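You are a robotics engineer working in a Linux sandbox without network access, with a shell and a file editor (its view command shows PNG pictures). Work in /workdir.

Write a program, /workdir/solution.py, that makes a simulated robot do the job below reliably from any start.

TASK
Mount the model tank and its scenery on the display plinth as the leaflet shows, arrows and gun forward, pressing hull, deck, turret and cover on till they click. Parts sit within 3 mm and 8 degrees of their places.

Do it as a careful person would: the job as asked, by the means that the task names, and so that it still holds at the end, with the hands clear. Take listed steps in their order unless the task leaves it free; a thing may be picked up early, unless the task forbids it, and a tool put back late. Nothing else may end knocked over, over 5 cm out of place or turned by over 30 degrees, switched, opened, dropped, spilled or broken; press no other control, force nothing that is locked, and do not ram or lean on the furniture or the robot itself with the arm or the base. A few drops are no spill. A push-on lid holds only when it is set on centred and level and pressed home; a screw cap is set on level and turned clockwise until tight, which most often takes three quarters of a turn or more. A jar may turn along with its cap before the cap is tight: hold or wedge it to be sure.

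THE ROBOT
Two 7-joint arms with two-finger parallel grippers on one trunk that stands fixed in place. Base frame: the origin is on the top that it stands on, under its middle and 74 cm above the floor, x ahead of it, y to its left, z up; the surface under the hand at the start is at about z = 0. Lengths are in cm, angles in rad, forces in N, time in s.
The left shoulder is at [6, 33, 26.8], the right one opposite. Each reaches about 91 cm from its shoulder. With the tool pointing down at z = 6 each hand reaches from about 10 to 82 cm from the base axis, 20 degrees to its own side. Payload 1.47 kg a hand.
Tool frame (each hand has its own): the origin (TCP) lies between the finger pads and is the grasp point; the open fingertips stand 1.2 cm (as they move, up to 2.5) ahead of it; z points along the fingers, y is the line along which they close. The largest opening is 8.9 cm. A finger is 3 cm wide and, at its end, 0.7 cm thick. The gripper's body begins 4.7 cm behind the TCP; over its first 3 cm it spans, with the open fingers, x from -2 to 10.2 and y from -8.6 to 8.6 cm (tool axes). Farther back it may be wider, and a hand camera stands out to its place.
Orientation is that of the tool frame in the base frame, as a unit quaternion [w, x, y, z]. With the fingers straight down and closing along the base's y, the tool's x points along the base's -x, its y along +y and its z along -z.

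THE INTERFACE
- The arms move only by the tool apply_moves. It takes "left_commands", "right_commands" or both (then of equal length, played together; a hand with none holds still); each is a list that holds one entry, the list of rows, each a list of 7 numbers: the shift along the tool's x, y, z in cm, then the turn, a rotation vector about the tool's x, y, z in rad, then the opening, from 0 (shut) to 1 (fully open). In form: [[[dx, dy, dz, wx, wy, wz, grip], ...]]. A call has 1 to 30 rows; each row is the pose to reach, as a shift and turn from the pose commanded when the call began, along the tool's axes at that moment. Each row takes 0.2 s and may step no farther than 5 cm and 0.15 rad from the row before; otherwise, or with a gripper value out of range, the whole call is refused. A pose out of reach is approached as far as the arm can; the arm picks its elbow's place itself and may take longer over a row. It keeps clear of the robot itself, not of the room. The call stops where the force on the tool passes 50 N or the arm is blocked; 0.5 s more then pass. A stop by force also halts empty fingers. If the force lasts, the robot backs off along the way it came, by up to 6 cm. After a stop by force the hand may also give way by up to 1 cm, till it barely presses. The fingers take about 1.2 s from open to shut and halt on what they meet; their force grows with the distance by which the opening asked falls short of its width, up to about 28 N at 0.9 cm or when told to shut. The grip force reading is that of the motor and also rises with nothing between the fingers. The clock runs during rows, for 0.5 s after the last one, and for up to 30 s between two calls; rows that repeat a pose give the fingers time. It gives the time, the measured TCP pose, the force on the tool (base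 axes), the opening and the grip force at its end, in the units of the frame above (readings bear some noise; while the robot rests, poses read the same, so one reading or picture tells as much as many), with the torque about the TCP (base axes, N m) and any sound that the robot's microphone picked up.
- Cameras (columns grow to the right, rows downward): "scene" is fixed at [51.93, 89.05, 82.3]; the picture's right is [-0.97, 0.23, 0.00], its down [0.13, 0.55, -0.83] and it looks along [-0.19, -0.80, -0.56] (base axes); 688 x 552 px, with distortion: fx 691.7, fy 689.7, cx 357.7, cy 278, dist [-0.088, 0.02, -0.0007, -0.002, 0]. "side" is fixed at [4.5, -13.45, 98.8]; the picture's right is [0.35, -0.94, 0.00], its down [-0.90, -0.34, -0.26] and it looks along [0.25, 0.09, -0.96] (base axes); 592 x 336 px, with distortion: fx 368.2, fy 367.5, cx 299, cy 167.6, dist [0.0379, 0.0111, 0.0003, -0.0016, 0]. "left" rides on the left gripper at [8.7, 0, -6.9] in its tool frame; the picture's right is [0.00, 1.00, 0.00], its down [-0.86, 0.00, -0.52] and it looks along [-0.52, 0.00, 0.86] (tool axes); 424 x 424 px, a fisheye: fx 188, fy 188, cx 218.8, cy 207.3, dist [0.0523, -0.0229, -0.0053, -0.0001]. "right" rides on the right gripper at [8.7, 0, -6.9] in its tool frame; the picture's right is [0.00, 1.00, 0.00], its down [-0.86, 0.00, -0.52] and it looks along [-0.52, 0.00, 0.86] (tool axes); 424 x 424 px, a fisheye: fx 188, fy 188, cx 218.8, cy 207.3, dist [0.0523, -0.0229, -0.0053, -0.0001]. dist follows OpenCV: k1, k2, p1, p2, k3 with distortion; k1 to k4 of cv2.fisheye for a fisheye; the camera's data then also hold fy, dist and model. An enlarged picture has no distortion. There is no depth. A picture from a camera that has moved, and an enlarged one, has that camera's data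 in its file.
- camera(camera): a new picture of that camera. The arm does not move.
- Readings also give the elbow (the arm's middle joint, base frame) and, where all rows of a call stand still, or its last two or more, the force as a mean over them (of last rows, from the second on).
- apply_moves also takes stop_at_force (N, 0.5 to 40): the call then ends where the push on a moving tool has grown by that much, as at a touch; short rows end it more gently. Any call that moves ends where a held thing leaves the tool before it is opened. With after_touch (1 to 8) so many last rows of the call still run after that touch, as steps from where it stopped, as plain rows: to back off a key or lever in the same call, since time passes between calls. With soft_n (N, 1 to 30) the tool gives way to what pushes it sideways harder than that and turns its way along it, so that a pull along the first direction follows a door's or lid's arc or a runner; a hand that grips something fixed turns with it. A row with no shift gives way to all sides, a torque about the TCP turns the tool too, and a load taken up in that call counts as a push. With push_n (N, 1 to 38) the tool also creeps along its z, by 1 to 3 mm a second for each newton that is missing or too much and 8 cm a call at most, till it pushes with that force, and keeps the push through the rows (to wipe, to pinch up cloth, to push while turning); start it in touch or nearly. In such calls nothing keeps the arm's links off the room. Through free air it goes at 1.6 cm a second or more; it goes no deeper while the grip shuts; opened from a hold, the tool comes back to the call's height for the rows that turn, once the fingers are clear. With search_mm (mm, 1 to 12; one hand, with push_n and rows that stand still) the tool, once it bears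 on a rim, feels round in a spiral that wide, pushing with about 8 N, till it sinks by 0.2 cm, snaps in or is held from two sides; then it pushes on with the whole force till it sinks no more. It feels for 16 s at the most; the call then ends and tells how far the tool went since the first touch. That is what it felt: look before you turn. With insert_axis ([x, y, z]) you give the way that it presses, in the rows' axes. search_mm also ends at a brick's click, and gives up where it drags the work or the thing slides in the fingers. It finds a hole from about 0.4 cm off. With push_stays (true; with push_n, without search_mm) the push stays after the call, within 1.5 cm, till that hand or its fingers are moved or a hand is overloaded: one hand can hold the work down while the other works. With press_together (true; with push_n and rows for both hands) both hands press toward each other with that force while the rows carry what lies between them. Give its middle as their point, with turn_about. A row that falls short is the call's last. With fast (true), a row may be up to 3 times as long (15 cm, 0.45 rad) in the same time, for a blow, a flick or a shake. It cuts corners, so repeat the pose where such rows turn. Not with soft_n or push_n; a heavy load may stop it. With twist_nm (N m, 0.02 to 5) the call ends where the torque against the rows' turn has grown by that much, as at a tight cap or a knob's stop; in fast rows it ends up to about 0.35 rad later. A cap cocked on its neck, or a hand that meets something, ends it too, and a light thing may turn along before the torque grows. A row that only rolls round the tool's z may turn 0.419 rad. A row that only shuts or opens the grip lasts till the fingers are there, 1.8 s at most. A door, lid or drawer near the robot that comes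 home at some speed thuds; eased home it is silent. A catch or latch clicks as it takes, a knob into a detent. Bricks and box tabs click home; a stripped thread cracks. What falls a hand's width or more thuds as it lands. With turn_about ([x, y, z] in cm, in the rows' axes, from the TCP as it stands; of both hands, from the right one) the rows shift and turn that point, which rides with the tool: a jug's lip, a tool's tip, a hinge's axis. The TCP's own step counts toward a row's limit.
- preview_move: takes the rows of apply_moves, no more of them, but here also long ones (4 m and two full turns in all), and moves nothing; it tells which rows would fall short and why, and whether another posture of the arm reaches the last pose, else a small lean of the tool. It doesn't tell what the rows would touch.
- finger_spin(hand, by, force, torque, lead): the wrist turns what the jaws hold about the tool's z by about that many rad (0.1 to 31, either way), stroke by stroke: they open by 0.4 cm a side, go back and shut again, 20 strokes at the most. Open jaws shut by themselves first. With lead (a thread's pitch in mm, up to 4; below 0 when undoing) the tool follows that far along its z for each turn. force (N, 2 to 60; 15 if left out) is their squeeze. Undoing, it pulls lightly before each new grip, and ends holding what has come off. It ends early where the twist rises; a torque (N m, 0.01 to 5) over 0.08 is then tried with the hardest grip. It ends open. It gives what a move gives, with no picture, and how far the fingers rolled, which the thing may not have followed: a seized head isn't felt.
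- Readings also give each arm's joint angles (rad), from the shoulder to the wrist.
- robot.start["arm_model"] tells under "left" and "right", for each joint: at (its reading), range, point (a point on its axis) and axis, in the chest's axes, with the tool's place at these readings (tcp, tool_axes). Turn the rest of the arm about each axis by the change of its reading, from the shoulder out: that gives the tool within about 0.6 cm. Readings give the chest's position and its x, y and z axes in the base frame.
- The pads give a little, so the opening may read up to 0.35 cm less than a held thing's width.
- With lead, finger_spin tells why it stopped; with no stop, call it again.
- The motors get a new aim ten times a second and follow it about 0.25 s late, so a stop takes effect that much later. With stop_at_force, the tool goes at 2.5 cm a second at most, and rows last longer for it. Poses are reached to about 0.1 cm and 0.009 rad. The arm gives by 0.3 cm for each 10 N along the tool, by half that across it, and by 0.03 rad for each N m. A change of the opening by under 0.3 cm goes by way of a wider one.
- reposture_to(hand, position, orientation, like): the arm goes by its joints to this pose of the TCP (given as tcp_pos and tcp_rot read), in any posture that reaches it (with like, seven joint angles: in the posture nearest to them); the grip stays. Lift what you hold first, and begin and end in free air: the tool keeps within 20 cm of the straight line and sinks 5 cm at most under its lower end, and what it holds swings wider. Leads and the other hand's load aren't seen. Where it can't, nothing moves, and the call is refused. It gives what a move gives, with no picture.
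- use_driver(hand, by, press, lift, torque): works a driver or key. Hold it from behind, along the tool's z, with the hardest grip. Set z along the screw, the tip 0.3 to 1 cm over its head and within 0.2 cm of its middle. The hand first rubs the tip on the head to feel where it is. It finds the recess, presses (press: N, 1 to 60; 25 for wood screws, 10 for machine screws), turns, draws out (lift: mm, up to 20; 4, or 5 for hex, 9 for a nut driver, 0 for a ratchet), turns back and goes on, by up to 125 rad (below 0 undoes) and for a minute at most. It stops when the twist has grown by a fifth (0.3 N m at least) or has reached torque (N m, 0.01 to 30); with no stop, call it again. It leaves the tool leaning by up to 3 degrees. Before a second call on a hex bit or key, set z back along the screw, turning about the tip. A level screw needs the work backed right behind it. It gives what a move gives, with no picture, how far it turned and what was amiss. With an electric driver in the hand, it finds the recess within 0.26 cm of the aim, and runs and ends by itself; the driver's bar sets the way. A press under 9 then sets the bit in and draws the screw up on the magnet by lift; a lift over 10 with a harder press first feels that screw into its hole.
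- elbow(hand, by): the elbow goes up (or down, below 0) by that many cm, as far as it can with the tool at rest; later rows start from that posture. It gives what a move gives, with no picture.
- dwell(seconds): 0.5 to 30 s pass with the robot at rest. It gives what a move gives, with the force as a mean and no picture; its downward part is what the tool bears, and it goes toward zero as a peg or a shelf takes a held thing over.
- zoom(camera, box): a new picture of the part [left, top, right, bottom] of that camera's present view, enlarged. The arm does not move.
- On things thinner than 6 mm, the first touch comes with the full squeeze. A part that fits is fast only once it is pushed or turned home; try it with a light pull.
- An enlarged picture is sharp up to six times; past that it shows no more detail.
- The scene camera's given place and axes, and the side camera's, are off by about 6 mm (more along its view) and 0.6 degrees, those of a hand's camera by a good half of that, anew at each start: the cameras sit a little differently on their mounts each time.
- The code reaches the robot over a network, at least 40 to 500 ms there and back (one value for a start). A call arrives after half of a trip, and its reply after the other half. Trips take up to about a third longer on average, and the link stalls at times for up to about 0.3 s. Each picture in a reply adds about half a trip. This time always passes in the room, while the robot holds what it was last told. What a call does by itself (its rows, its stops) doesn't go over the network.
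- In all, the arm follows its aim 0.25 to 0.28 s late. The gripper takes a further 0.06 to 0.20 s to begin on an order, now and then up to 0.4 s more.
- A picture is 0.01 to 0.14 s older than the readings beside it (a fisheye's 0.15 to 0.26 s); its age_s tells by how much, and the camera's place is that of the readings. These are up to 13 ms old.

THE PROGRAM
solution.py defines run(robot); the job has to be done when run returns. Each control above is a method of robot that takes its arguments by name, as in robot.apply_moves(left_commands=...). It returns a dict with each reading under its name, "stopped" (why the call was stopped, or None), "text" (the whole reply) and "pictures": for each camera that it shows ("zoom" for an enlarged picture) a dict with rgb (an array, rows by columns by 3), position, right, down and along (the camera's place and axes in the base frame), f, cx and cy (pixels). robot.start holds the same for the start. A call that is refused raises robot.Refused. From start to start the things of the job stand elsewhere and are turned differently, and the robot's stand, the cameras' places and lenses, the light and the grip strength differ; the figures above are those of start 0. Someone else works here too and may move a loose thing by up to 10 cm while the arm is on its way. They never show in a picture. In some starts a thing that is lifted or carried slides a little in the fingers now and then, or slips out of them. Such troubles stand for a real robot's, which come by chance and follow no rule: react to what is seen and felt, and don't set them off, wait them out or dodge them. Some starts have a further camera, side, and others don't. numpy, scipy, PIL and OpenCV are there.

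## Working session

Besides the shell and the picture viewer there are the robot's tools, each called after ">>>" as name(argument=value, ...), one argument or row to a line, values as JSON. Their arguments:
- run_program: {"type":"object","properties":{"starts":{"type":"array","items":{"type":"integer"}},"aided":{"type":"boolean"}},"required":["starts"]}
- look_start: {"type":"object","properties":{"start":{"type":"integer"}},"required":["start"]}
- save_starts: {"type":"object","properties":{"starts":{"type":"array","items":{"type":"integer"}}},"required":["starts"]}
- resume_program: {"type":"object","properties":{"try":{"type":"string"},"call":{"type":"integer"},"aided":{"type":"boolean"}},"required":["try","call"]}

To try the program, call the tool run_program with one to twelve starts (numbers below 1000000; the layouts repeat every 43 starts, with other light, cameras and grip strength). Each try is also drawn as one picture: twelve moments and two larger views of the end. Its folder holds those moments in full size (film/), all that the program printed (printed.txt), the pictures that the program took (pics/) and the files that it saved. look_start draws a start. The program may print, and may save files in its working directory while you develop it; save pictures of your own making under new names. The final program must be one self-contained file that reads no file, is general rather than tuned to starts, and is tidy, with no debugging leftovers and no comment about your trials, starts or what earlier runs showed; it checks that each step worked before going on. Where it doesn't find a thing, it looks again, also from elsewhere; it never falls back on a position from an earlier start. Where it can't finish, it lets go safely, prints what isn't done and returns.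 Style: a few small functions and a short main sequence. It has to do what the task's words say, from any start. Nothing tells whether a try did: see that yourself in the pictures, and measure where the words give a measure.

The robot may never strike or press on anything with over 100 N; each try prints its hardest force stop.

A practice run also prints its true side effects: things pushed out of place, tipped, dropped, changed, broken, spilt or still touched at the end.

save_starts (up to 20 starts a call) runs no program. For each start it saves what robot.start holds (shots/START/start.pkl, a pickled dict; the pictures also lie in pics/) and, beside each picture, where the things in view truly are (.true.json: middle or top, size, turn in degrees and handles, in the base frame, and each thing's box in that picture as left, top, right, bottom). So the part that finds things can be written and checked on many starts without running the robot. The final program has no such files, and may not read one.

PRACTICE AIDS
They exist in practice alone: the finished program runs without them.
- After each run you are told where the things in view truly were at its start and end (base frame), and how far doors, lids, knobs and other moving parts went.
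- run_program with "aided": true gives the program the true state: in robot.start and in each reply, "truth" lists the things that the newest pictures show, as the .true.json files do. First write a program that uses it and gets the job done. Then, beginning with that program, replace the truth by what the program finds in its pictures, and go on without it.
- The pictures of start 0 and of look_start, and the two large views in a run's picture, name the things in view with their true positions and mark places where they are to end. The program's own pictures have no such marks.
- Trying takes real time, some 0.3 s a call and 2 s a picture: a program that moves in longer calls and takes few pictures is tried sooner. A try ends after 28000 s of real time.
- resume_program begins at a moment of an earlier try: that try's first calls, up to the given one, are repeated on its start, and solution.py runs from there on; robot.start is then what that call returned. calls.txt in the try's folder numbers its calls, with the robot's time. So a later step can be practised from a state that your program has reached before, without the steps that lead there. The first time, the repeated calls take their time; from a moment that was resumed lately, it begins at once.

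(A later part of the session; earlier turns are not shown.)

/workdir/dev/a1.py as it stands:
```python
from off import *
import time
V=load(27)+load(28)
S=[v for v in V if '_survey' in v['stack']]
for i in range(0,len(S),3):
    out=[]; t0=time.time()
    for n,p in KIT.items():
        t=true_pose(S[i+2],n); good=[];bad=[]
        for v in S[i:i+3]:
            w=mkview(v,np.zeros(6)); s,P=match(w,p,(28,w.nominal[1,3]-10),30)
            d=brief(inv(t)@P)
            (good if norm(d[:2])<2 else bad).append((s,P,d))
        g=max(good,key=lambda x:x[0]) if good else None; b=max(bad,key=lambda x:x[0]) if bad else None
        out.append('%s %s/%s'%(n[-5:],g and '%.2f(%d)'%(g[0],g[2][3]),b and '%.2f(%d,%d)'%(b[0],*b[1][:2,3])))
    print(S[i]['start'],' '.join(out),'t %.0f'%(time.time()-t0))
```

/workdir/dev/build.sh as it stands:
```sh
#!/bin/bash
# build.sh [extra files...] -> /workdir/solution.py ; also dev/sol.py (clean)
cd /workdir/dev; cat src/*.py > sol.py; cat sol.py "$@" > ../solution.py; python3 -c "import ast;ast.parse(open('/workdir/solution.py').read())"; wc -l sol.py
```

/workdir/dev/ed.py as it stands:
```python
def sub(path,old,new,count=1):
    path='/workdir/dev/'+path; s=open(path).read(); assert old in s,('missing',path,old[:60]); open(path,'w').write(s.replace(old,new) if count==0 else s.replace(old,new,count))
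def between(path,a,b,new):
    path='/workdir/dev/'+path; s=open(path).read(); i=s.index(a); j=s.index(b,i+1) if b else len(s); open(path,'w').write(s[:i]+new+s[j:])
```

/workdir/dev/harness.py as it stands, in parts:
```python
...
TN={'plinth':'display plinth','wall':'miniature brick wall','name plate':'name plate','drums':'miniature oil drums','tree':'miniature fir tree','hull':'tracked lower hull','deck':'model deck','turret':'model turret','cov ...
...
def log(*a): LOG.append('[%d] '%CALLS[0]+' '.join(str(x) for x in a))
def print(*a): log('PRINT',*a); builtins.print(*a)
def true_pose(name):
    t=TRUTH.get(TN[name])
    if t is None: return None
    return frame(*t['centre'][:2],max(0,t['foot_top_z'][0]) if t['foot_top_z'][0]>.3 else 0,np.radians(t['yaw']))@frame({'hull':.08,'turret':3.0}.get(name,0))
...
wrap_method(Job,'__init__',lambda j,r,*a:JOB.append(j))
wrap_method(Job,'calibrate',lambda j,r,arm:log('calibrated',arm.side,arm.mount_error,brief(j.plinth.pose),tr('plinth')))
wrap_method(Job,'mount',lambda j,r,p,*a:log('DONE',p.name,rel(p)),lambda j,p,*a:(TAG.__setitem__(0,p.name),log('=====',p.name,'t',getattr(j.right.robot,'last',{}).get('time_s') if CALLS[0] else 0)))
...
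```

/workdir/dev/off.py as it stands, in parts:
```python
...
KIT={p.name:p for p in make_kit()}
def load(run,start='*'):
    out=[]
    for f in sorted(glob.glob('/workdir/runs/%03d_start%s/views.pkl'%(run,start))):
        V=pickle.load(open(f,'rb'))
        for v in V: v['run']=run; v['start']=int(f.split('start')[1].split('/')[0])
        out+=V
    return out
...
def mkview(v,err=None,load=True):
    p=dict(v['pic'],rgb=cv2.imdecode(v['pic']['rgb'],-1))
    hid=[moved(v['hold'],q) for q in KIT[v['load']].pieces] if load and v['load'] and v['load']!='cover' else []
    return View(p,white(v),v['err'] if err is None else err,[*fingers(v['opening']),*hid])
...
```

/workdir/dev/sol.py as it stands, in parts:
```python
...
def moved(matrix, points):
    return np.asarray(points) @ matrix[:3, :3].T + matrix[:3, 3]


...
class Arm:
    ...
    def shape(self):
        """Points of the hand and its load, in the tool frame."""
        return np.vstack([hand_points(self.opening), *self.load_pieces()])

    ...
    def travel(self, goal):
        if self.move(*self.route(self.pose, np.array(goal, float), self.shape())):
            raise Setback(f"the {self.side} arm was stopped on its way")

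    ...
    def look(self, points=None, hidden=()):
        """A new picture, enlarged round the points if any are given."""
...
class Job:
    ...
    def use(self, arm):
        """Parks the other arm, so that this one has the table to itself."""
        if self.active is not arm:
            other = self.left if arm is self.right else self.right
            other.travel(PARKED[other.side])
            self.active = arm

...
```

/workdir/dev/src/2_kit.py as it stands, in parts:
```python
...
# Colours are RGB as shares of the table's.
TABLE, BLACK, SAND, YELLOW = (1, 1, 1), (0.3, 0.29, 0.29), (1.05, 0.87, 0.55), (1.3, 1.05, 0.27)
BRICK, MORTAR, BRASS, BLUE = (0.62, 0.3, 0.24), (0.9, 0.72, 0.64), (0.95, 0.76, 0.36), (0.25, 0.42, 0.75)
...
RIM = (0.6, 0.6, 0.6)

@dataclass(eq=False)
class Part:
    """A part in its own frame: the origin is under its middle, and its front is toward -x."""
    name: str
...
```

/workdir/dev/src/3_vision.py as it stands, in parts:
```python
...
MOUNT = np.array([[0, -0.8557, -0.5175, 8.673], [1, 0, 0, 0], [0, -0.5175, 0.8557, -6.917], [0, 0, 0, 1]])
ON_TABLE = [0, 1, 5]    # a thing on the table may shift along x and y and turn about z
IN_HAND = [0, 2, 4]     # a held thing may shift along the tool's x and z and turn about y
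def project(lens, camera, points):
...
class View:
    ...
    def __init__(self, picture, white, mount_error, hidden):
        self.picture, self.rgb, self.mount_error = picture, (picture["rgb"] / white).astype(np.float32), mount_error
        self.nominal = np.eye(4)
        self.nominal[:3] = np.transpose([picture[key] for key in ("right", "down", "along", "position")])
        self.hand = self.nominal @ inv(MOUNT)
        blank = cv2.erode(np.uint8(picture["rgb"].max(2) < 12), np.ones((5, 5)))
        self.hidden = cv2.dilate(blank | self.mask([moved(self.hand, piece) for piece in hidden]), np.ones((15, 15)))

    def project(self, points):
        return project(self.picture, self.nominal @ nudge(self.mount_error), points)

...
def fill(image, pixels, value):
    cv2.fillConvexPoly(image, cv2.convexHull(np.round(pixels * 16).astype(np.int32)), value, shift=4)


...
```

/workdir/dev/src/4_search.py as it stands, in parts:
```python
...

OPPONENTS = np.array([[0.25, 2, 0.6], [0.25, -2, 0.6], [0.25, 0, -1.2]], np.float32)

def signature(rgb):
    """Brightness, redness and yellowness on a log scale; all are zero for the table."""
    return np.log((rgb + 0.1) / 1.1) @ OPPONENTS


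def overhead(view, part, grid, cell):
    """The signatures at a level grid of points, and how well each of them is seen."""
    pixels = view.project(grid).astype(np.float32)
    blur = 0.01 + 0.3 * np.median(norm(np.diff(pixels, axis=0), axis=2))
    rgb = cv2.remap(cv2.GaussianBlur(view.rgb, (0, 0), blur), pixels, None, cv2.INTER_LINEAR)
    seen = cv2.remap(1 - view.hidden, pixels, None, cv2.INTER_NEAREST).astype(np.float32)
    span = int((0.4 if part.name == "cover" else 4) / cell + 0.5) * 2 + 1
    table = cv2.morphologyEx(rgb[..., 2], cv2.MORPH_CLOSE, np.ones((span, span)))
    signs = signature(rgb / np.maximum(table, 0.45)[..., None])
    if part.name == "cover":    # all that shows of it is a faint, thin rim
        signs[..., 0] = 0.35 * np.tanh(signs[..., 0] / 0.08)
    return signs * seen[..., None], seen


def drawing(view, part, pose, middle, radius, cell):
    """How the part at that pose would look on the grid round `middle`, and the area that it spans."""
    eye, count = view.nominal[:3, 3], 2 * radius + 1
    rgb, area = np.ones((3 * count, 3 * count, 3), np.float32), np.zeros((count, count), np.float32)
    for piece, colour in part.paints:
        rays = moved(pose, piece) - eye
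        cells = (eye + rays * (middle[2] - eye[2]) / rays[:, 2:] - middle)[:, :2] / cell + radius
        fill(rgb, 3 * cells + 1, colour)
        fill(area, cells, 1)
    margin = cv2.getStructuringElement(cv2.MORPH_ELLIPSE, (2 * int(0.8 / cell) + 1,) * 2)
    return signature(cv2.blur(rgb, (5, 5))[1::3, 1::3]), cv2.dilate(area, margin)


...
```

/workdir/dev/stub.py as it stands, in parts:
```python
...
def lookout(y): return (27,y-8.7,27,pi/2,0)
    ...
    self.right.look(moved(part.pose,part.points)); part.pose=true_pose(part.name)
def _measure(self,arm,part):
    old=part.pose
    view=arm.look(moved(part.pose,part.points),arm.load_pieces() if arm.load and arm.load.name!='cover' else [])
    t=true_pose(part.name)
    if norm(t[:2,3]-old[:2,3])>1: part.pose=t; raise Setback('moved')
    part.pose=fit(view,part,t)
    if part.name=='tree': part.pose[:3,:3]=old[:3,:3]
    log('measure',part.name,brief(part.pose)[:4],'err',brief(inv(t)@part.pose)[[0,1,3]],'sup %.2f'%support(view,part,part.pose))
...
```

View /workdir/dev/t.png

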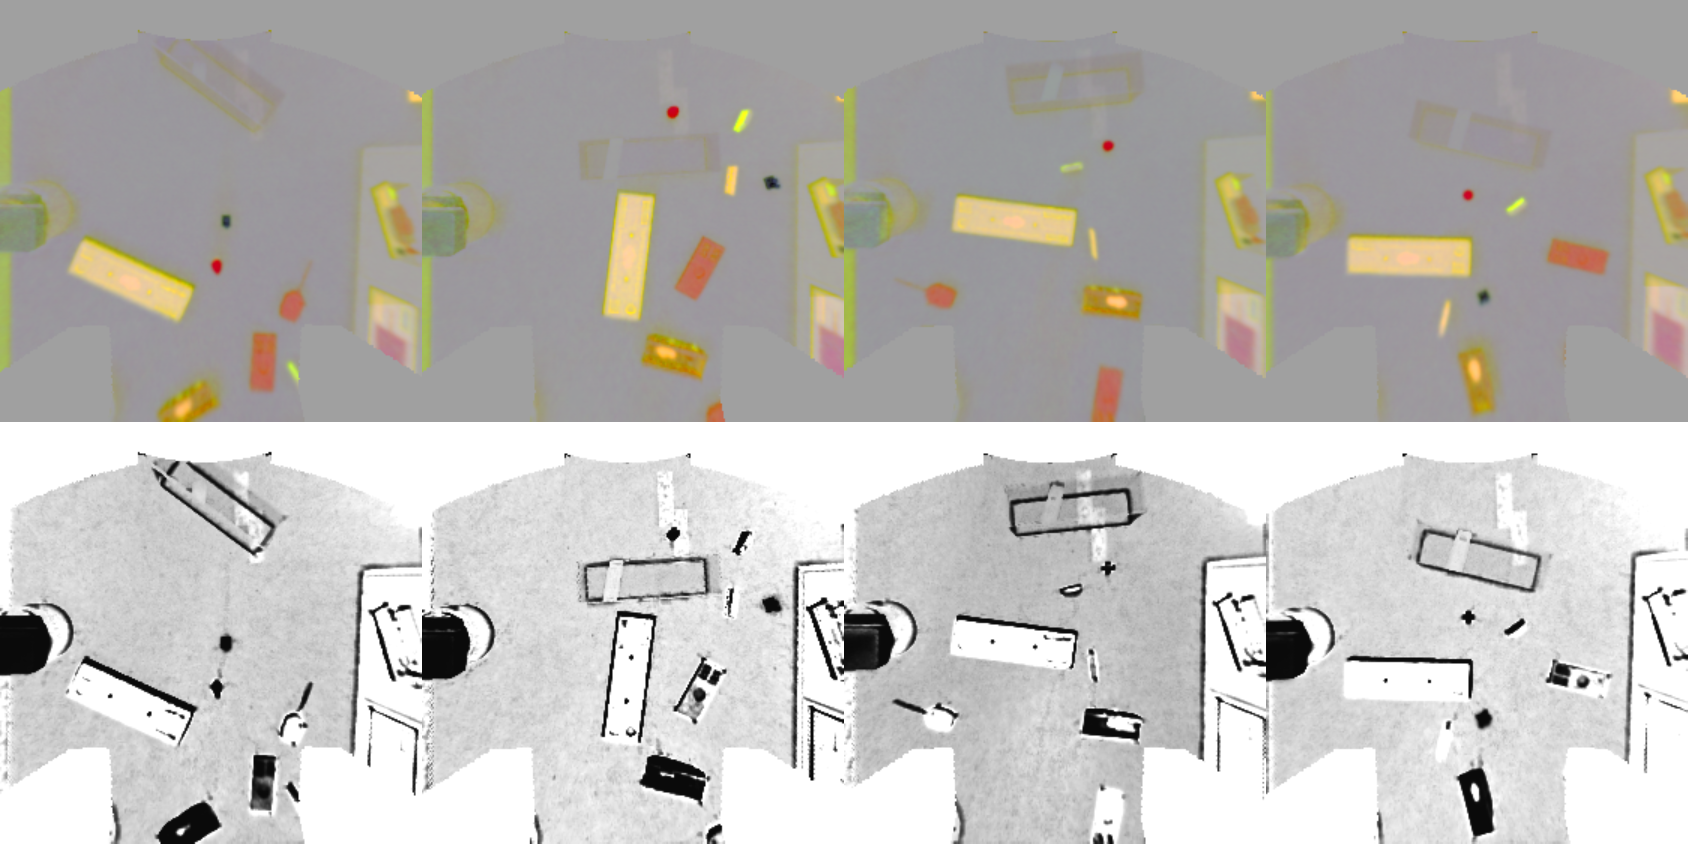

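```bash
cd /workdir/dev; python3 - <<'E'
from ed import *
between('src/4_search.py','    span = int((0.4','    return signs * seen','''    table = cv2.morphologyEx(rgb[..., 2], cv2.MORPH_CLOSE, np.ones((int(8 / cell) | 1,) * 2))
    signs = signature(rgb / np.maximum(table, 0.45)[..., None])
    if part.name == "cover":    # all that shows of it is a faint, thin rim
        rim = cv2.morphologyEx(signs[..., 0], cv2.MORPH_BLACKHAT, np.ones((int(1 / cell) | 1,) * 2))
        signs *= 0.2
        signs[..., 0] -= 0.35 * np.clip((rim - 0.015) / 0.06, 0, 1)
''')
sub('src/4_search.py','int(0.8 / cell)','int(1.3 / cell)')
E
./build.sh harness.py stub.py
cat > a2.py <<'E'
from off import *
import collections
V=load(27)+load(28)+load(24)
R=collections.defaultdict(list)
for v in V:
    kind=v['stack'][-1]
    if kind not in('_find','_measure','calibrate') or v['load']: continue
    n='plinth' if kind=='calibrate' else v['tag']; p=KIT[n]; t=true_pose(v,n)
    if n=='cover' or v['truth'][TN[n]]['tilt']>5: continue
    w=mkview(v); lab=np.zeros(w.rgb.shape[:2],np.uint8); cols=list(dict.fromkeys(c for q,c in p.paints))
    for q,c in p.paints: fill(lab,w.project(moved(t,q)),1+cols.index(c))
    ring=(cv2.dilate(lab,np.ones((91,91)))>0)&(cv2.dilate(lab,np.ones((51,51)))==0)&(w.hidden==0)
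    tb=np.median(w.rgb[ring],axis=0); R['table',0,kind].append(tb/tb[2]); R['tablelum',0,kind].append(tb)
    for i,c in enumerate(cols):
        m=(lab==i+1)&(w.hidden==0); R[n,i,kind].append(np.exp(np.log(w.rgb[m]/tb+.1).mean(0))-.1)
for k in sorted(R): a=np.array(R[k]); print(k,len(a),np.median(a,0).round(2),a.std(0).round(2),signature(np.median(a,0)).round(2),signature(a).std(0).round(2))
E
python3 a2.py
```

```text
690 sol.py
('deck', 0, '_find') 7 [0.44 0.52 0.38] [0.01 0.01 0.01] [-0.53 -0.27  0.23] [0.02 0.01 0.01]
('deck', 0, '_measure') 7 [0.46 0.55 0.4 ] [0.03 0.03 0.03] [-0.5  -0.27  0.23] [0.04 0.02 0.02]
('deck', 1, '_find') 7 [0.35 0.4  0.3 ] [0.02 0.02 0.02] [-0.67 -0.24  0.19] [0.03 0.03 0.02]
('deck', 1, '_measure') 7 [0.38 0.42 0.34] [0.04 0.03 0.04] [-0.63 -0.16  0.15] [0.06 0.04 0.02]
('drums', 0, '_find') 7 [0.3  0.43 0.69] [0.04 0.03 0.04] [-0.52 -0.59 -0.66] [0.05 0.07 0.05]
('drums', 0, '_measure') 7 [0.28 0.43 0.68] [0.03 0.04 0.06] [-0.53 -0.66 -0.67] [0.06 0.04 0.04]
('hull', 0, '_find') 7 [0.38 0.4  0.35] [0.01 0.01 0.01] [-0.63 -0.06  0.12] [0.02 0.01 0.01]
('hull', 0, '_measure') 7 [0.35 0.36 0.31] [0.01 0.02 0.01] [-0.69 -0.07  0.14] [0.02 0.01 0.01]
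('hull', 1, '_find') 7 [1.28 1.06 0.31] [0.07 0.05 0.03] [-0.18  0.34  1.35] [0.02 0.01 0.13]
('hull', 1, '_measure') 7 [1.15 0.94 0.21] [0.13 0.11 0.05] [-0.3   0.37  1.57] [0.09 0.03 0.17]
('name plate', 0, '_find') 7 [0.83 0.68 0.36] [0.09 0.08 0.04] [-0.34  0.34  0.73] [0.07 0.02 0.04]
('name plate', 0, '_measure') 7 [0.9  0.72 0.31] [0.09 0.08 0.05] [-0.35  0.41  0.97] [0.07 0.02 0.04]
('plinth', 0, 'calibrate') 65 [0.39 0.37 0.35] [0.06 0.05 0.05] [-0.64  0.07  0.07] [0.09 0.02 0.02]
('plinth', 1, 'calibrate') 65 [0.92 0.76 0.51] [0.06 0.05 0.04] [-0.23  0.35  0.52] [0.05 0.02 0.02]
('plinth', 2, 'calibrate') 65 [1.38 1.13 0.31] [0.14 0.12 0.06] [-0.15  0.37  1.44] [0.09 0.02 0.11]
('table', 0, '_find') 53 [nan nan nan] [nan nan nan] [nan nan nan] [nan nan nan]
('table', 0, '_measure') 51 [0.96 0.99 1.  ] [0.02 0.01 0.  ] [-0.01 -0.06 -0.03] [0.01 0.02 0.02]
('table', 0, 'calibrate') 65 [0.96 0.99 1.  ] [0.01 0.01 0.  ] [-0.01 -0.05 -0.03] [0.   0.01 0.01]
('tablelum', 0, '_find') 53 [nan nan nan] [nan nan nan] [nan nan nan] [nan nan nan]
('tablelum', 0, '_measure') 51 [0.77 0.79 0.8 ] [0.08 0.08 0.09] [-0.16 -0.06 -0.02] [0.07 0.02 0.01]
('tablelum', 0, 'calibrate') 65 [0.94 0.97 0.99] [0.09 0.09 0.1 ] [-0.02 -0.06 -0.03] [0.07 0.01 0.01]
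('tree', 0, '_find') 7 [0.2  0.42 0.21] [0.02 0.03 0.02] [-0.83 -1.07  0.31] [0.05 0.03 0.01]
('tree', 0, '_measure') 7 [0.21 0.43 0.21] [0.01 0.01 0.01] [-0.82 -1.1   0.32] [0.01 0.08 0.01]
('turret', 0, '_find') 8 [0.46 0.54 0.39] [0.02 0.02 0.02] [-0.51 -0.28  0.22] [0.02 0.01 0.01]
('turret', 0, '_measure') 8 [0.46 0.54 0.39] [0.04 0.05 0.04] [-0.5  -0.27  0.23] [0.06 0.02 0.01]
('wall', 0, '_find') 10 [nan nan nan] [nan nan nan] [nan nan nan] [nan nan nan]
('wall', 0, '_measure') 8 [0.59 0.33 0.26] [0.06 0.03 0.03] [-0.63  0.97  0.48] [0.07 0.08 0.04]
('wall', 1, '_find') 10 [nan nan nan] [nan nan nan] [nan nan nan] [nan nan nan]
('wall', 1, '_measure') 8 [0.9  0.71 0.6 ] [0.07 0.07 0.06] [-0.21  0.41  0.3 ] [0.05 0.03 0.01]
numpy/_core/fromnumeric.py:3860: RuntimeWarning: Mean of empty slice.
  return _methods._mean(a, axis=axis, dtype=dtype,
numpy/_core/_methods.py:136: RuntimeWarning: invalid value encountered in divide
  ret = um.true_divide(
/workdir/dev/a2.py:15: RuntimeWarning: Mean of empty slice.
  m=(lab==i+1)&(w.hidden==0); R[n,i,kind].append(np.exp(np.log(w.rgb[m]/tb+.1).mean(0))-.1)
```

```bash
cd /workdir/dev; python3 - <<'E'
from ed import *
between('src/2_kit.py','TABLE, BLACK','\n\n@dataclass','''TABLE, RIM, BLACK, SAND = (1, 1, 1), (0.55, 0.55, 0.55), (0.38, 0.37, 0.35), (0.92, 0.76, 0.51)
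BRICK, MORTAR, BRASS, YELLOW = (0.59, 0.33, 0.26), (0.9, 0.71, 0.6), (0.86, 0.7, 0.34), (1.3, 1.07, 0.3)
BLUE, FIR, OLIVE = (0.29, 0.43, 0.69), (0.21, 0.42, 0.21), (0.37, 0.39, 0.34)
GREEN, GRILLE = (0.45, 0.54, 0.39), (0.35, 0.4, 0.31)
''')
sub('src/4_search.py','[[0.25, 2, 0.6], [0.25, -2, 0.6], [0.25, 0, -1.2]]','[[0.25, 2.4, 0.6], [0.25, -3.3, 0.6], [0.25, 0.9, -1.2]]')
sub('src/3_vision.py','(picture["rgb"] / white)','(picture["rgb"] / white / CAST)')
sub('src/3_vision.py','ON_TABLE =','CAST = (0.96, 0.99, 1)  # the table\'s hue beside white\nON_TABLE =')
E
./build.sh harness.py stub.py; python3 a1.py
cat > x2.py <<'E'

def _run(robot):
    job=Job(robot); arm=job.right; job.use(arm)
    for y in (-52,-32,-12,8,28):
        arm.travel(lookout(y)); TAG[0]='survey'; arm.look()
        for p in job.kit:
            t=true_pose(p.name)
            if t is not None and y==min((-52,-32,-12,8,28),key=lambda k:abs(k-5-t[1,3])):
                TAG[0]=p.name; arm.look(moved(t,p.points))
E
./build.sh harness.py stub.py x2.py
```

```text
691 sol.py
1 linth 0.92(2)/0.42(32,-48) wall 0.87(172)/0.60(34,-42) plate 0.86(175)/0.60(7,-10) drums 0.92(-1)/0.37(14,-42) tree 0.94(17)/0.54(36,-28) hull 0.95(-2)/None deck 0.97(-4)/0.70(24,-32) urret 0.96(0)/0.88(36,-28) cover 0.61(0)/0.57(57,-67) t 25
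2 linth 0.94(-1)/0.47(33,-47) wall 0.82(29)/0.57(34,-41) plate 0.90(0)/0.34(14,-41) drums 0.95(-177)/0.44(36,-27) tree 0.86(32)/0.40(36,-27) hull 0.93(3)/0.55(39,-45) deck 0.96(3)/0.33(52,-42) urret 0.94(0)/0.38(15,-41) cover 0.52(179)/0.57(42,-66) t 25
3 linth 0.91(-1)/0.45(29,-44) wall 0.84(-1)/0.50(51,7) plate 0.87(-1)/0.60(11,-15) drums 0.95(-3)/None tree 0.97(-141)/0.38(35,-31) hull 0.94(-3)/None deck 0.97(0)/0.66(19,-29) urret 0.93(5)/0.58(19,-32) cover 0.46(-3)/0.60(34,-43) t 24
8 linth 0.93(0)/0.45(31,-44) wall 0.79(175)/0.57(34,-42) plate 0.79(7)/0.58(28,-1) drums 0.90(-96)/0.36(14,-42) tree 0.94(7)/0.57(43,-32) hull 0.95(0)/0.81(38,-8) deck 0.97(-1)/0.78(43,-30) urret 0.94(0)/0.78(40,-6) cover 0.46(-4)/0.54(41,-67) t 24
6 linth 0.94(0)/0.46(32,-47) wall None/0.64(34,-5) plate 0.85(-178)/0.34(36,-36) drums 0.93(4)/0.45(36,10) tree 0.90(-67)/0.56(36,-29) hull 0.94(0)/0.81(36,-32) deck 0.97(1)/None urret 0.94(5)/0.82(37,-29) cover 0.58(-178)/0.62(41,-66) t 24
8 linth 0.93(0)/0.45(33,-44) wall 0.80(175)/0.56(34,-42) plate 0.80(7)/0.60(28,0) drums 0.90(-96)/0.36(14,-41) tree 0.95(7)/0.57(43,-32) hull 0.95(0)/0.69(43,-30) deck 0.97(-1)/0.79(43,-30) urret 0.94(0)/0.79(40,-6) cover 0.46(-4)/0.57(54,-67) t 25
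9 linth 0.94(2)/0.44(32,-48) wall 0.91(1)/0.59(33,-42) plate 0.82(178)/0.64(9,-4) drums 0.90(-174)/0.36(14,-42) tree 0.87(-33)/0.56(43,-25) hull 0.95(2)/None deck 0.97(-1)/0.69(28,-28) urret 0.95(-1)/0.80(46,-7) cover 0.65(-2)/0.58(58,-67) t 24
691 sol.py
```

>>> run_program(
  starts=[7,10,12,14,15,19,21,24,26,30,35,42],
  aided=true,
)

```text
start 7: the program ran to its end; ended at 28 s after 21 calls; force stops 0; side effects: none; picture: runs/029_start7/film.png
truly, at the start (base frame, cm): display plinth middle [28.7, 26.8, 1.2], turned -43.0 degrees; miniature brick wall middle [48.9, -7.8, 1.2], turned -167.0 degrees; name plate middle [26.8, -7.1, 1.0], turned 36.0 degrees; miniature fir tree middle [17.0, -5.4, 2.1], turned -92.0 degrees; miniature oil drums middle [37.8, -6.6, 0.9], turned -138.0 degrees; tracked lower hull middle [15.6, -18.9, 0.9], turned 127.0 degrees; model deck middle [31.5, -20.6, 0.5], turned -163.0 degrees; model turret middle [47.6, -25.1, 0.7], turned 124.0 degrees; clear display cover middle [37.1, 8.4, 2.9], turned 11.0 degrees; toy tank carton middle [67.0, 29.1, 15.0], turned -92.0 degrees; display case leaflet middle [63.8, -5.4, 13.3], turned -91.0 degrees; toy tank carton middle [67.0, 29.5, 5.0], turned -89.0 degrees; turret roof middle [36.6, 45.1, 0.8], turned -84.0 degrees; commander figure middle [45.0, 46.0, 1.7], turned -90.0 degrees; toy turret middle [27.0, 45.1, 1.0], turned -95.0 degrees
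truly, at the end (base frame, cm): display plinth middle [28.7, 26.8, 1.2], turned -43.0 degrees; miniature brick wall middle [48.9, -7.8, 1.2], turned -167.0 degrees; name plate middle [26.8, -7.1, 1.0], turned 36.0 degrees; miniature fir tree middle [17.0, -5.4, 2.1], turned -92.0 degrees; miniature oil drums middle [37.8, -6.6, 0.9], turned -138.0 degrees; tracked lower hull middle [15.6, -18.9, 0.9], turned 127.0 degrees; model deck middle [31.5, -20.6, 0.5], turned -163.0 degrees; model turret middle [47.6, -25.1, 0.7], turned 124.0 degrees; clear display cover middle [37.1, 8.4, 2.9], turned 11.0 degrees; toy tank chassis middle [28.5, 62.5, 3.0], turned -90.0 degrees; toy turret middle [27.0, 45.1, 1.0], turned -95.0 degrees; turret roof middle [36.6, 45.1, 0.8], turned -84.0 degrees; wheel rest middle [27.0, 84.0, 0.9], turned -90.0 degrees; commander figure middle [45.0, 46.0, 1.7], turned -90.0 degrees; front axle with wheels middle [27.0, 86.6, 2.1], turned -90.0 degrees; toy tank carton middle [67.0, 29.1, 15.0], turned -92.0 degrees

start 10: the program ran to its end; ended at 26 s after 21 calls; force stops 0; side effects: none; picture: runs/029_start10/film.png
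truly, at the start (base frame, cm): display plinth middle [29.1, 2.0, 1.2], turned 171.0 degrees; miniature brick wall middle [31.3, -10.8, 1.2], turned -102.0 degrees; name plate middle [29.5, -19.5, 1.0], turned 154.0 degrees; miniature fir tree middle [27.2, -25.7, 2.1], turned -160.0 degrees; miniature oil drums middle [42.6, -9.3, 0.9], turned -54.0 degrees; tracked lower hull middle [56.2, -33.1, 0.9], turned -7.0 degrees; model deck middle [39.9, -19.1, 0.5], turned -25.0 degrees; model turret middle [43.9, -34.0, 0.7], turned 109.0 degrees; clear display cover middle [39.8, 18.6, 2.9], turned 151.0 degrees; toy tank carton middle [67.0, 29.1, 15.0], turned -92.0 degrees; display case leaflet middle [63.0, -5.1, 13.3], turned -89.0 degrees; toy tank carton middle [67.0, 29.5, 5.0], turned -89.0 degrees
truly, at the end (base frame, cm): display plinth middle [29.1, 2.0, 1.2], turned 171.0 degrees; miniature brick wall middle [31.3, -10.8, 1.2], turned -102.0 degrees; name plate middle [29.5, -19.5, 1.0], turned 154.0 degrees; miniature fir tree middle [27.2, -25.7, 2.1], turned -160.0 degrees; miniature oil drums middle [42.6, -9.3, 0.9], turned -54.0 degrees; tracked lower hull middle [56.2, -33.1, 0.9], turned -7.0 degrees; model deck middle [39.9, -19.1, 0.5], turned -25.0 degrees; model turret middle [43.9, -34.0, 0.7], turned 109.0 degrees; clear display cover middle [39.8, 18.6, 2.9], turned 151.0 degrees; toy tank chassis middle [28.5, 62.5, 3.0], turned -90.0 degrees; toy turret middle [27.0, 45.1, 1.0], turned -95.0 degrees; turret roof middle [36.6, 45.1, 0.8], turned -84.0 degrees; wheel rest middle [27.0, 84.0, 0.9], turned -90.0 degrees; commander figure middle [45.0, 46.0, 1.7], turned -90.0 degrees; toy tank carton middle [67.0, 29.1, 15.0], turned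 -92.0 degrees

start 12: the program ran to its end; ended at 34 s after 22 calls; force stops 0; side effects: none; picture: runs/029_start12/film.png
truly, at the start (base frame, cm): display plinth middle [32.5, -25.9, 1.2], turned -89.0 degrees; miniature brick wall middle [48.7, -28.1, 1.2], turned -174.0 degrees; name plate middle [39.3, -43.4, 1.0], turned -60.0 degrees; miniature fir tree middle [21.1, -18.3, 2.1], turned 36.0 degrees; miniature oil drums middle [24.0, 2.6, 0.9], turned 52.0 degrees; tracked lower hull middle [16.6, -46.6, 0.9], turned 23.0 degrees; model deck middle [43.2, -35.0, 0.5], turned 158.0 degrees; model turret middle [29.6, -42.3, 0.7], turned 163.0 degrees; clear display cover middle [35.1, -8.5, 2.9], turned 3.0 degrees; toy tank carton middle [67.0, 9.1, 15.0], turned -92.0 degrees; display case leaflet middle [63.6, -30.5, 13.3], turned -92.0 degrees; toy tank carton middle [67.0, 9.5, 5.0], turned -89.0 degrees; commander figure middle [45.0, 26.0, 1.7], turned -90.0 degrees; turret roof middle [36.5, 25.1, 0.8], turned -84.0 degrees
truly, at the end (base frame, cm): display plinth middle [32.5, -25.9, 1.2], turned -89.0 degrees; miniature brick wall middle [48.7, -28.1, 1.2], turned -174.0 degrees; name plate middle [39.3, -43.4, 1.0], turned -60.0 degrees; miniature fir tree middle [21.1, -18.3, 2.1], turned 36.0 degrees; miniature oil drums middle [24.0, 2.6, 0.9], turned 52.0 degrees; tracked lower hull middle [16.6, -46.6, 0.9], turned 23.0 degrees; model deck middle [43.2, -35.0, 0.5], turned 158.0 degrees; model turret middle [29.6, -42.3, 0.7], turned 163.0 degrees; clear display cover middle [35.1, -8.5, 2.9], turned 3.0 degrees; toy turret middle [27.0, 25.1, 1.0], turned -95.0 degrees; turret roof middle [36.5,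 25.1, 0.8], turned -84.0 degrees; front axle with wheels middle [27.0, 66.6, 2.1], turned -90.0 degrees; commander figure middle [45.0, 26.0, 1.7], turned -90.0 degrees; wheel rest middle [27.0, 64.0, 0.9], turned -90.0 degrees; toy tank chassis middle [28.5, 42.5, 3.0], turned -90.0 degrees; toy tank carton middle [67.0, 9.1, 15.0], turned -92.0 degrees

start 14: the program ran to its end; ended at 42 s after 22 calls; force stops 0; side effects: none; picture: runs/029_start14/film.png
truly, at the start (base frame, cm): display plinth middle [21.5, -11.1, 1.2], turned 174.0 degrees; miniature brick wall middle [36.4, -25.2, 1.2], turned -112.0 degrees; name plate middle [49.5, -35.2, 1.0], turned -178.0 degrees; miniature fir tree middle [50.3, -12.2, 2.1], turned 179.0 degrees; miniature oil drums middle [47.9, -30.6, 0.9], turned 151.0 degrees; tracked lower hull middle [24.1, -24.4, 0.9], turned -12.0 degrees; model deck middle [52.9, -44.1, 0.5], turned -173.0 degrees; model turret middle [35.1, -35.2, 0.7], turned 76.0 degrees; clear display cover middle [27.3, 10.2, 2.9], turned 119.0 degrees; display case leaflet middle [64.7, -14.7, 13.3], turned -90.0 degrees; toy tank carton middle [67.0, 19.1, 15.0], turned -92.0 degrees; toy tank carton middle [67.0, 19.5, 5.0], turned -89.0 degrees
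truly, at the end (base frame, cm): display plinth middle [21.5, -11.1, 1.2], turned 174.0 degrees; miniature brick wall middle [36.4, -25.2, 1.2], turned -112.0 degrees; name plate middle [49.5, -35.2, 1.0], turned -178.0 degrees; miniature fir tree middle [50.3, -12.2, 2.1], turned 179.0 degrees; miniature oil drums middle [47.9, -30.6, 0.9], turned 151.0 degrees; tracked lower hull middle [24.1, -24.4, 0.9], turned -12.0 degrees; model deck middle [52.9, -44.1, 0.5], turned -173.0 degrees; model turret middle [35.1, -35.2, 0.7], turned 76.0 degrees; clear display cover middle [27.3, 10.2, 2.9], turned 119.0 degrees; toy turret middle [27.0, 35.1, 1.0], turned -95.0 degrees; toy tank chassis middle [28.5, 52.5, 3.0], turned -90.0 degrees; turret roof middle [36.5, 35.1, 0.8], turned -84.0 degrees; front axle with wheels middle [27.0, 76.6, 2.1], turned -90.0 degrees; wheel rest middle [27.0, 74.0, 0.9], turned -90.0 degrees; commander figure middle [45.0, 36.0, 1.7], turned -90.0 degrees; toy tank carton middle [67.0, 19.1, 15.0], turned -92.0 degrees

start 15: the program ran to its end; ended at 34 s after 22 calls; force stops 0; side effects: none; picture: runs/029_start15/film.png
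truly, at the start (base frame, cm): display plinth middle [27.2, -30.2, 1.2], turned -136.0 degrees; miniature brick wall middle [54.3, -64.5, 1.2], turned -58.0 degrees; name plate middle [24.5, -42.6, 1.0], turned 156.0 degrees; miniature fir tree middle [45.7, -41.6, 2.1], turned 162.0 degrees; miniature oil drums middle [39.9, -44.5, 0.9], turned -159.0 degrees; tracked lower hull middle [11.5, -46.6, 0.9], turned 29.0 degrees; model deck middle [38.7, -59.6, 0.5], turned -166.0 degrees; model turret middle [9.5, -63.5, 0.7], turned 9.0 degrees; clear display cover middle [34.0, -11.6, 2.9], turned -163.0 degrees; toy tank carton middle [67.0, -0.9, 15.0], turned -92.0 degrees; turret roof middle [36.5, 15.1, 0.8], turned -84.0 degrees; commander figure middle [45.0, 16.0, 1.7], turned -90.0 degrees; toy turret middle [27.0, 15.1, 1.0], turned -95.0 degrees; toy tank carton middle [67.0, -0.5, 5.0], turned -89.0 degrees
truly, at the end (base frame, cm): display plinth middle [27.2, -30.2, 1.2], turned -136.0 degrees; miniature brick wall middle [54.3, -64.5, 1.2], turned -58.0 degrees; name plate middle [24.5, -42.6, 1.0], turned 156.0 degrees; miniature fir tree middle [45.7, -41.6, 2.1], turned 162.0 degrees; miniature oil drums middle [39.9, -44.5, 0.9], turned -159.0 degrees; tracked lower hull middle [11.5, -46.6, 0.9], turned 29.0 degrees; model deck middle [38.7, -59.6, 0.5], turned -166.0 degrees; model turret middle [9.5, -63.5, 0.7], turned 9.0 degrees; clear display cover middle [34.0, -11.6, 2.9], turned -163.0 degrees; toy turret middle [27.0, 15.1, 1.0], turned -95.0 degrees; toy tank chassis middle [28.5, 32.5, 3.0], turned -90.0 degrees; turret roof middle [36.5, 15.1, 0.8], turned -84.0 degrees; commander figure middle [45.0, 16.0, 1.7], turned -90.0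 degrees; front axle with wheels middle [27.0, 56.6, 2.1], turned -90.0 degrees; wheel rest middle [27.0, 54.0, 0.9], turned -90.0 degrees; toy tank leaflet middle [63.9, 35.5, 13.3], turned -90.0 degrees

start 19: the program ran to its end; ended at 9 s after 2 calls; force stops 1, the hardest at 72 N; side effects: none; picture: runs/029_start19/film.png
truly, at the start (base frame, cm): display plinth middle [27.6, -37.1, 1.2], turned 6.0 degrees; miniature brick wall middle [49.4, -64.9, 1.2], turned -64.0 degrees; name plate middle [42.8, -21.0, 1.0], turned -51.0 degrees; miniature fir tree middle [48.8, -39.9, 2.1], turned -156.0 degrees; miniature oil drums middle [44.2, -63.3, 0.9], turned 57.0 degrees; tracked lower hull middle [24.1, -49.2, 0.9], turned -33.0 degrees; model deck middle [17.1, -62.8, 0.5], turned -6.0 degrees; model turret middle [34.2, -71.2, 0.7], turned -32.0 degrees; clear display cover middle [19.1, -17.5, 2.9], turned -135.0 degrees; turret roof middle [36.5, 5.1, 0.8], turned -84.0 degrees; commander figure middle [45.0, 6.0, 1.7], turned -90.0 degrees; toy tank carton middle [67.0, -10.9, 15.0], turned -92.0 degrees; toy turret middle [27.0, 5.1, 1.0], turned -95.0 degrees; toy tank carton middle [67.0, -10.5, 5.0], turned -89.0 degrees; toy tank chassis middle [28.5, 22.5, 3.0], turned -90.0 degrees; toy tank leaflet middle [63.9, 25.5, 13.3], turned -90.0 degrees
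truly, at the end (base frame, cm): display plinth middle [27.6, -37.1, 1.2], turned 6.0 degrees; miniature brick wall middle [49.4, -64.9, 1.2], turned -64.0 degrees; name plate middle [42.8, -21.0, 1.0], turned -51.0 degrees; miniature fir tree middle [48.8, -39.9, 2.1], turned -156.0 degrees; miniature oil drums middle [44.2, -63.3, 0.9], turned 57.0 degrees; tracked lower hull middle [24.1, -49.2, 0.9], turned -33.0 degrees; model deck middle [17.1, -62.8, 0.5], turned -6.0 degrees; model turret middle [34.2, -71.2, 0.7], turned -32.0 degrees; clear display cover middle [19.1, -17.5, 2.9], turned -135.0 degrees; front axle with wheels middle [27.0, 46.6, 2.1], turned -90.0 degrees; wheel rest middle [27.0, 44.0, 0.9], turned -90.0 degrees
CRASH

start 21: the program ran to its end; ended at 43 s after 22 calls; force stops 0; side effects: none; picture: runs/029_start21/film.png
truly, at the start (base frame, cm): display plinth middle [21.9, -31.7, 1.2], turned 79.0 degrees; miniature brick wall middle [43.1, -44.9, 1.2], turned -57.0 degrees; name plate middle [24.3, -52.6, 1.0], turned -169.0 degrees; miniature fir tree middle [42.7, -13.2, 2.1], turned 115.0 degrees; miniature oil drums middle [49.2, -47.8, 0.9], turned -155.0 degrees; tracked lower hull middle [12.9, -50.8, 0.9], turned 57.0 degrees; model deck middle [36.4, -33.1, 0.5], turned 79.0 degrees; model turret middle [32.4, -48.3, 0.7], turned -85.0 degrees; clear display cover middle [33.4, -9.0, 2.9], turned -89.0 degrees; toy tank carton middle [67.0, 9.1, 15.0], turned -92.0 degrees; toy tank carton middle [67.0, 9.5, 5.0], turned -89.0 degrees; display case leaflet middle [63.6, -26.8, 13.3], turned -89.0 degrees; commander figure middle [45.0, 26.0, 1.7], turned -90.0 degrees; turret roof middle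 [36.5, 25.1, 0.8], turned -84.0 degrees
truly, at the end (base frame, cm): display plinth middle [21.9, -31.7, 1.2], turned 79.0 degrees; miniature brick wall middle [43.1, -44.9, 1.2], turned -57.0 degrees; name plate middle [24.3, -52.6, 1.0], turned -169.0 degrees; miniature fir tree middle [42.7, -13.2, 2.1], turned 115.0 degrees; miniature oil drums middle [49.2, -47.8, 0.9], turned -155.0 degrees; tracked lower hull middle [12.9, -50.8, 0.9], turned 57.0 degrees; model deck middle [36.4, -33.1, 0.5], turned 79.0 degrees; model turret middle [32.4, -48.3, 0.7], turned -85.0 degrees; clear display cover middle [33.4, -9.0, 2.9], turned -89.0 degrees; toy turret middle [27.0, 25.1, 1.0], turned -95.0 degrees; turret roof middle [36.5, 25.1, 0.8], turned -84.0 degrees; front axle with wheels middle [27.0, 66.6, 2.1], turned -90.0 degrees; commander figure middle [45.0, 26.0, 1.7], turned -90.0 degrees; wheel rest middle [27.0, 64.0, 0.9], turned -90.0 degrees; toy tank chassis middle [28.5, 42.5, 3.0], turned -90.0 degrees; toy tank carton middle [67.0, 9.1, 15.0], turned -92.0 degrees

start 24: the program ran to its end; ended at 33 s after 21 calls; force stops 0; side effects: none; picture: runs/029_start24/film.png
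truly, at the start (base frame, cm): display plinth middle [24.5, -22.4, 1.2], turned -91.0 degrees; miniature brick wall middle [34.5, -18.7, 1.2], turned -164.0 degrees; name plate middle [37.2, -6.9, 1.0], turned -59.0 degrees; miniature fir tree middle [32.3, -12.1, 2.1], turned 15.0 degrees; miniature oil drums middle [14.1, 20.9, 0.9], turned 62.0 degrees; tracked lower hull middle [0.2, -17.2, 0.9], turned 148.0 degrees; model deck middle [12.3, -21.7, 0.5], turned -85.0 degrees; model turret middle [43.1, -33.2, 0.7], turned 35.0 degrees; clear display cover middle [27.8, 13.7, 2.9], turned 87.0 degrees; display case leaflet middle [54.0, -5.5, 13.3], turned -89.0 degrees; toy tank carton middle [57.0, 29.1, 15.0], turned -92.0 degrees; toy tank carton middle [57.0, 29.5, 5.0], turned -89.0 degrees
truly, at the end (base frame, cm): display plinth middle [24.5, -22.4, 1.2], turned -91.0 degrees; miniature brick wall middle [34.5, -18.7, 1.2], turned -164.0 degrees; name plate middle [37.2, -6.9, 1.0], turned -59.0 degrees; miniature fir tree middle [32.3, -12.1, 2.1], turned 15.0 degrees; miniature oil drums middle [14.1, 20.9, 0.9], turned 62.0 degrees; tracked lower hull middle [0.2, -17.2, 0.9], turned 148.0 degrees; model deck middle [12.3, -21.7, 0.5], turned -85.0 degrees; model turret middle [43.1, -33.2, 0.7], turned 35.0 degrees; clear display cover middle [27.8, 13.7, 2.9], turned 87.0 degrees; toy tank chassis middle [18.5, 62.5, 3.0], turned -90.0 degrees; toy tank carton middle [57.0, 29.1, 15.0], turned -92.0 degrees; turret roof middle [26.6, 45.1, 0.8], turned -84.0 degrees; toy turret middle [17.0, 45.1, 1.0], turned -95.0 degrees; commander figure middle [35.0, 46.0, 1.7], turned -90.0 degrees; toy tank leaflet middle [53.9, 65.5, 13.3], turned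 -90.0 degrees; toy tank carton middle [57.0, 29.5, 5.0], turned -89.0 degrees

start 26: the program ran to its end; ended at 28 s after 21 calls; force stops 0; side effects: none; picture: runs/029_start26/film.png
truly, at the start (base frame, cm): display plinth middle [30.4, -12.3, 1.2], turned -90.0 degrees; miniature brick wall middle [23.4, -20.9, 1.2], turned 121.0 degrees; name plate middle [10.7, -22.0, 1.0], turned 85.0 degrees; miniature fir tree middle [38.4, -18.2, 2.1], turned 138.0 degrees; miniature oil drums middle [31.8, 2.8, 0.9], turned 178.0 degrees; tracked lower hull middle [31.2, -30.1, 0.9], turned 70.0 degrees; model deck middle [16.6, -10.8, 0.5], turned 159.0 degrees; model turret middle [46.1, -15.7, 0.7], turned -109.0 degrees; clear display cover middle [29.7, 22.0, 2.9], turned -175.0 degrees; display case leaflet middle [62.3, -5.5, 13.3], turned -89.0 degrees; toy tank carton middle [67.0, 29.1, 15.0], turned -92.0 degrees; toy tank carton middle [67.0, 29.5, 5.0], turned -89.0 degrees; commander figure middle [45.0, 46.0, 1.7], turned -90.0 degrees; turret roof middle [36.6, 45.1, 0.8], turned -84.0 degrees
truly, at the end (base frame, cm): display plinth middle [30.4, -12.3, 1.2], turned -90.0 degrees; miniature brick wall middle [23.4, -20.9, 1.2], turned 121.0 degrees; name plate middle [10.7, -22.0, 1.0], turned 85.0 degrees; miniature fir tree middle [38.4, -18.2, 2.1], turned 138.0 degrees; miniature oil drums middle [31.8, 2.8, 0.9], turned 178.0 degrees; tracked lower hull middle [31.2, -30.1, 0.9], turned 70.0 degrees; model deck middle [16.6, -10.8, 0.5], turned 159.0 degrees; model turret middle [46.1, -15.7, 0.7], turned -109.0 degrees; clear display cover middle [29.7, 22.0, 2.9], turned -175.0 degrees; toy tank chassis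 middle [28.5, 62.5, 3.0], turned -90.0 degrees; toy turret middle [27.0, 45.1, 1.0], turned -95.0 degrees; turret roof middle [36.6, 45.1, 0.8], turned -84.0 degrees; commander figure middle [45.0, 46.0, 1.7], turned -90.0 degrees; wheel rest middle [27.0, 84.0, 0.9], turned -90.0 degrees; front axle with wheels middle [27.0, 86.6, 2.1], turned -90.0 degrees; toy tank carton middle [67.0, 29.1, 15.0], turned -92.0 degrees

start 30: the program ran to its end; ended at 37 s after 22 calls; force stops 0; side effects: none; picture: runs/029_start30/film.png
truly, at the start (base frame, cm): display plinth middle [12.8, -16.0, 1.2], turned -93.0 degrees; miniature brick wall middle [33.4, -25.5, 1.2], turned -61.0 degrees; name plate middle [41.8, -33.4, 1.0], turned -149.0 degrees; miniature fir tree middle [19.6, -17.0, 2.1], turned 144.0 degrees; miniature oil drums middle [46.5, -25.3, 0.9], turned -42.0 degrees; tracked lower hull middle [27.4, -37.7, 0.9], turned -10.0 degrees; model deck middle [16.1, -35.3, 0.5], turned -99.0 degrees; model turret middle [26.7, -45.1, 0.7], turned 4.0 degrees; clear display cover middle [32.3, 13.9, 2.9], turned -145.0 degrees; display case leaflet middle [59.3, -17.9, 13.3], turned -91.0 degrees; toy tank carton middle [62.0, 19.1, 15.0], turned -92.0 degrees; toy tank carton middle [62.0, 19.5, 5.0], turned -89.0 degrees
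truly, at the end (base frame, cm): display plinth middle [12.8, -16.0, 1.2], turned -93.0 degrees; miniature brick wall middle [33.4, -25.5, 1.2], turned -61.0 degrees; name plate middle [41.8, -33.4, 1.0], turned -149.0 degrees; miniature fir tree middle [19.6, -17.0, 2.1], turned 144.0 degrees; miniature oil drums middle [46.5, -25.3, 0.9], turned -42.0 degrees; tracked lower hull middle [27.4, -37.7, 0.9], turned -10.0 degrees; model deck middle [16.1, -35.3, 0.5], turned -99.0 degrees; model turret middle [26.7, -45.1, 0.7], turned 4.0 degrees; clear display cover middle [32.3, 13.9, 2.9], turned -145.0 degrees; turret roof middle [31.5, 35.1, 0.8], turned -84.0 degrees; toy turret middle [22.0, 35.1, 1.0], turned -95.0 degrees; toy tank chassis middle [23.5, 52.5, 3.0], turned -90.0 degrees; commander figure middle [40.0, 36.0, 1.7], turned -90.0 degrees; front axle with wheels middle [22.0, 76.6, 2.1], turned -90.0 degrees; wheel rest middle [22.0, 74.0, 0.9], turned -90.0 degrees; toy tank carton middle [62.0, 19.1, 15.0], turned -92.0 degrees

start 35: the program ran to its end; ended at 38 s after 22 calls; force stops 0; side effects: none; picture: runs/029_start35/film.png
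truly, at the start (base frame, cm): display plinth middle [20.7, -25.8, 1.2], turned -63.0 degrees; miniature brick wall middle [41.8, -28.7, 1.2], turned -161.0 degrees; name plate middle [46.1, -48.1, 1.0], turned 100.0 degrees; miniature fir tree middle [49.2, -17.8, 2.1], turned -51.0 degrees; miniature oil drums middle [33.3, -30.2, 0.9], turned -153.0 degrees; tracked lower hull middle [17.3, -45.8, 0.9], turned 108.0 degrees; model deck middle [31.2, -49.9, 0.5], turned 77.0 degrees; model turret middle [13.5, -55.3, 0.7], turned 2.0 degrees; clear display cover middle [33.6, -6.9, 2.9], turned -92.0 degrees; toy tank carton middle [67.0, 9.1, 15.0], turned -92.0 degrees; toy tank carton middle [67.0, 9.5, 5.0], turned -89.0 degrees; display case leaflet middle [63.9, -27.5, 13.3], turned -90.0 degrees; commander figure middle [45.0, 26.0, 1.7], turned -90.0 degrees; turret roof middle [36.5, 25.1, 0.8], turned -84.0 degrees; toy turret middle [27.0, 25.1, 1.0], turned -95.0 degrees
truly, at the end (base frame, cm): display plinth middle [20.7, -25.8, 1.2], turned -63.0 degrees; miniature brick wall middle [41.8, -28.7, 1.2], turned -161.0 degrees; name plate middle [46.1, -48.1, 1.0], turned 100.0 degrees; miniature fir tree middle [49.2, -17.8, 2.1], turned -51.0 degrees; miniature oil drums middle [33.3, -30.2, 0.9], turned -153.0 degrees; tracked lower hull middle [17.3, -45.8, 0.9], turned 108.0 degrees; model deck middle [31.2, -49.9, 0.5], turned 77.0 degrees; model turret middle [13.5, -55.3, 0.7], turned 2.0 degrees; clear display cover middle [33.6, -6.9, 2.9], turned -92.0 degrees; toy turret middle [27.0, 25.1, 1.0], turned -95.0 degrees; turret roof middle [36.5, 25.1, 0.8], turned -84.0 degrees; front axle with wheels middle [27.0, 66.6, 2.1], turned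 -90.0 degrees; commander figure middle [45.0, 26.0, 1.7], turned -90.0 degrees; wheel rest middle [27.0, 64.0, 0.9], turned -90.0 degrees; toy tank chassis middle [28.5, 42.5, 3.0], turned -90.0 degrees; toy tank carton middle [67.0, 9.1, 15.0], turned -92.0 degrees

start 42: the program ran to its end; ended at 9 s after 2 calls; force stops 1, the hardest at 75 N; side effects: none; picture: runs/029_start42/film.png
truly, at the start (base frame, cm): display plinth middle [28.2, -47.6, 1.2], turned -92.0 degrees; miniature brick wall middle [20.1, -36.7, 1.2], turned 104.0 degrees; name plate middle [49.7, -57.2, 1.0], turned -38.0 degrees; miniature fir tree middle [36.1, -47.3, 2.1], turned -91.0 degrees; miniature oil drums middle [36.4, -51.9, 0.9], turned -115.0 degrees; tracked lower hull middle [8.3, -63.7, 0.9], turned 125.0 degrees; model deck middle [19.5, -53.8, 0.5], turned -71.0 degrees; model turret middle [42.6, -66.2, 0.7], turned -86.0 degrees; clear display cover middle [41.9, -24.4, 2.9], turned -94.0 degrees; toy tank carton middle [67.0, -10.9, 15.0], turned -92.0 degrees; commander figure middle [45.0, 6.0, 1.7], turned -90.0 degrees; turret roof middle [36.5, 5.1, 0.8], turned -84.0 degrees; toy tank carton middle [67.0, -10.5, 5.0], turned -89.0 degrees; toy turret middle [27.0, 5.1, 1.0], turned -95.0 degrees; toy tank leaflet middle [63.9, 25.5, 13.3], turned -90.0 degrees; toy tank chassis middle [28.5, 22.5, 3.0], turned -90.0 degrees
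truly, at the end (base frame, cm): display plinth middle [28.2, -47.6, 1.2], turned -92.0 degrees; miniature brick wall middle [20.1, -36.7, 1.2], turned 104.0 degrees; name plate middle [49.7, -57.2, 1.0], turned -38.0 degrees; miniature fir tree middle [36.1, -47.3, 2.1], turned -91.0 degrees; miniature oil drums middle [36.4, -51.9, 0.9], turned -115.0 degrees; tracked lower hull middle [8.3, -63.7, 0.9], turned 125.0 degrees; model deck middle [19.5, -53.8, 0.5], turned -71.0 degrees; model turret middle [42.6, -66.2, 0.7], turned -86.0 degrees; clear display cover middle [41.9, -24.4, 2.9], turned -94.0 degrees; front axle with wheels middle [27.0, 46.6, 2.1], turned -90.0 degrees; wheel rest middle [27.0, 44.0, 0.9], turned -90.0 degrees
CRASH
```

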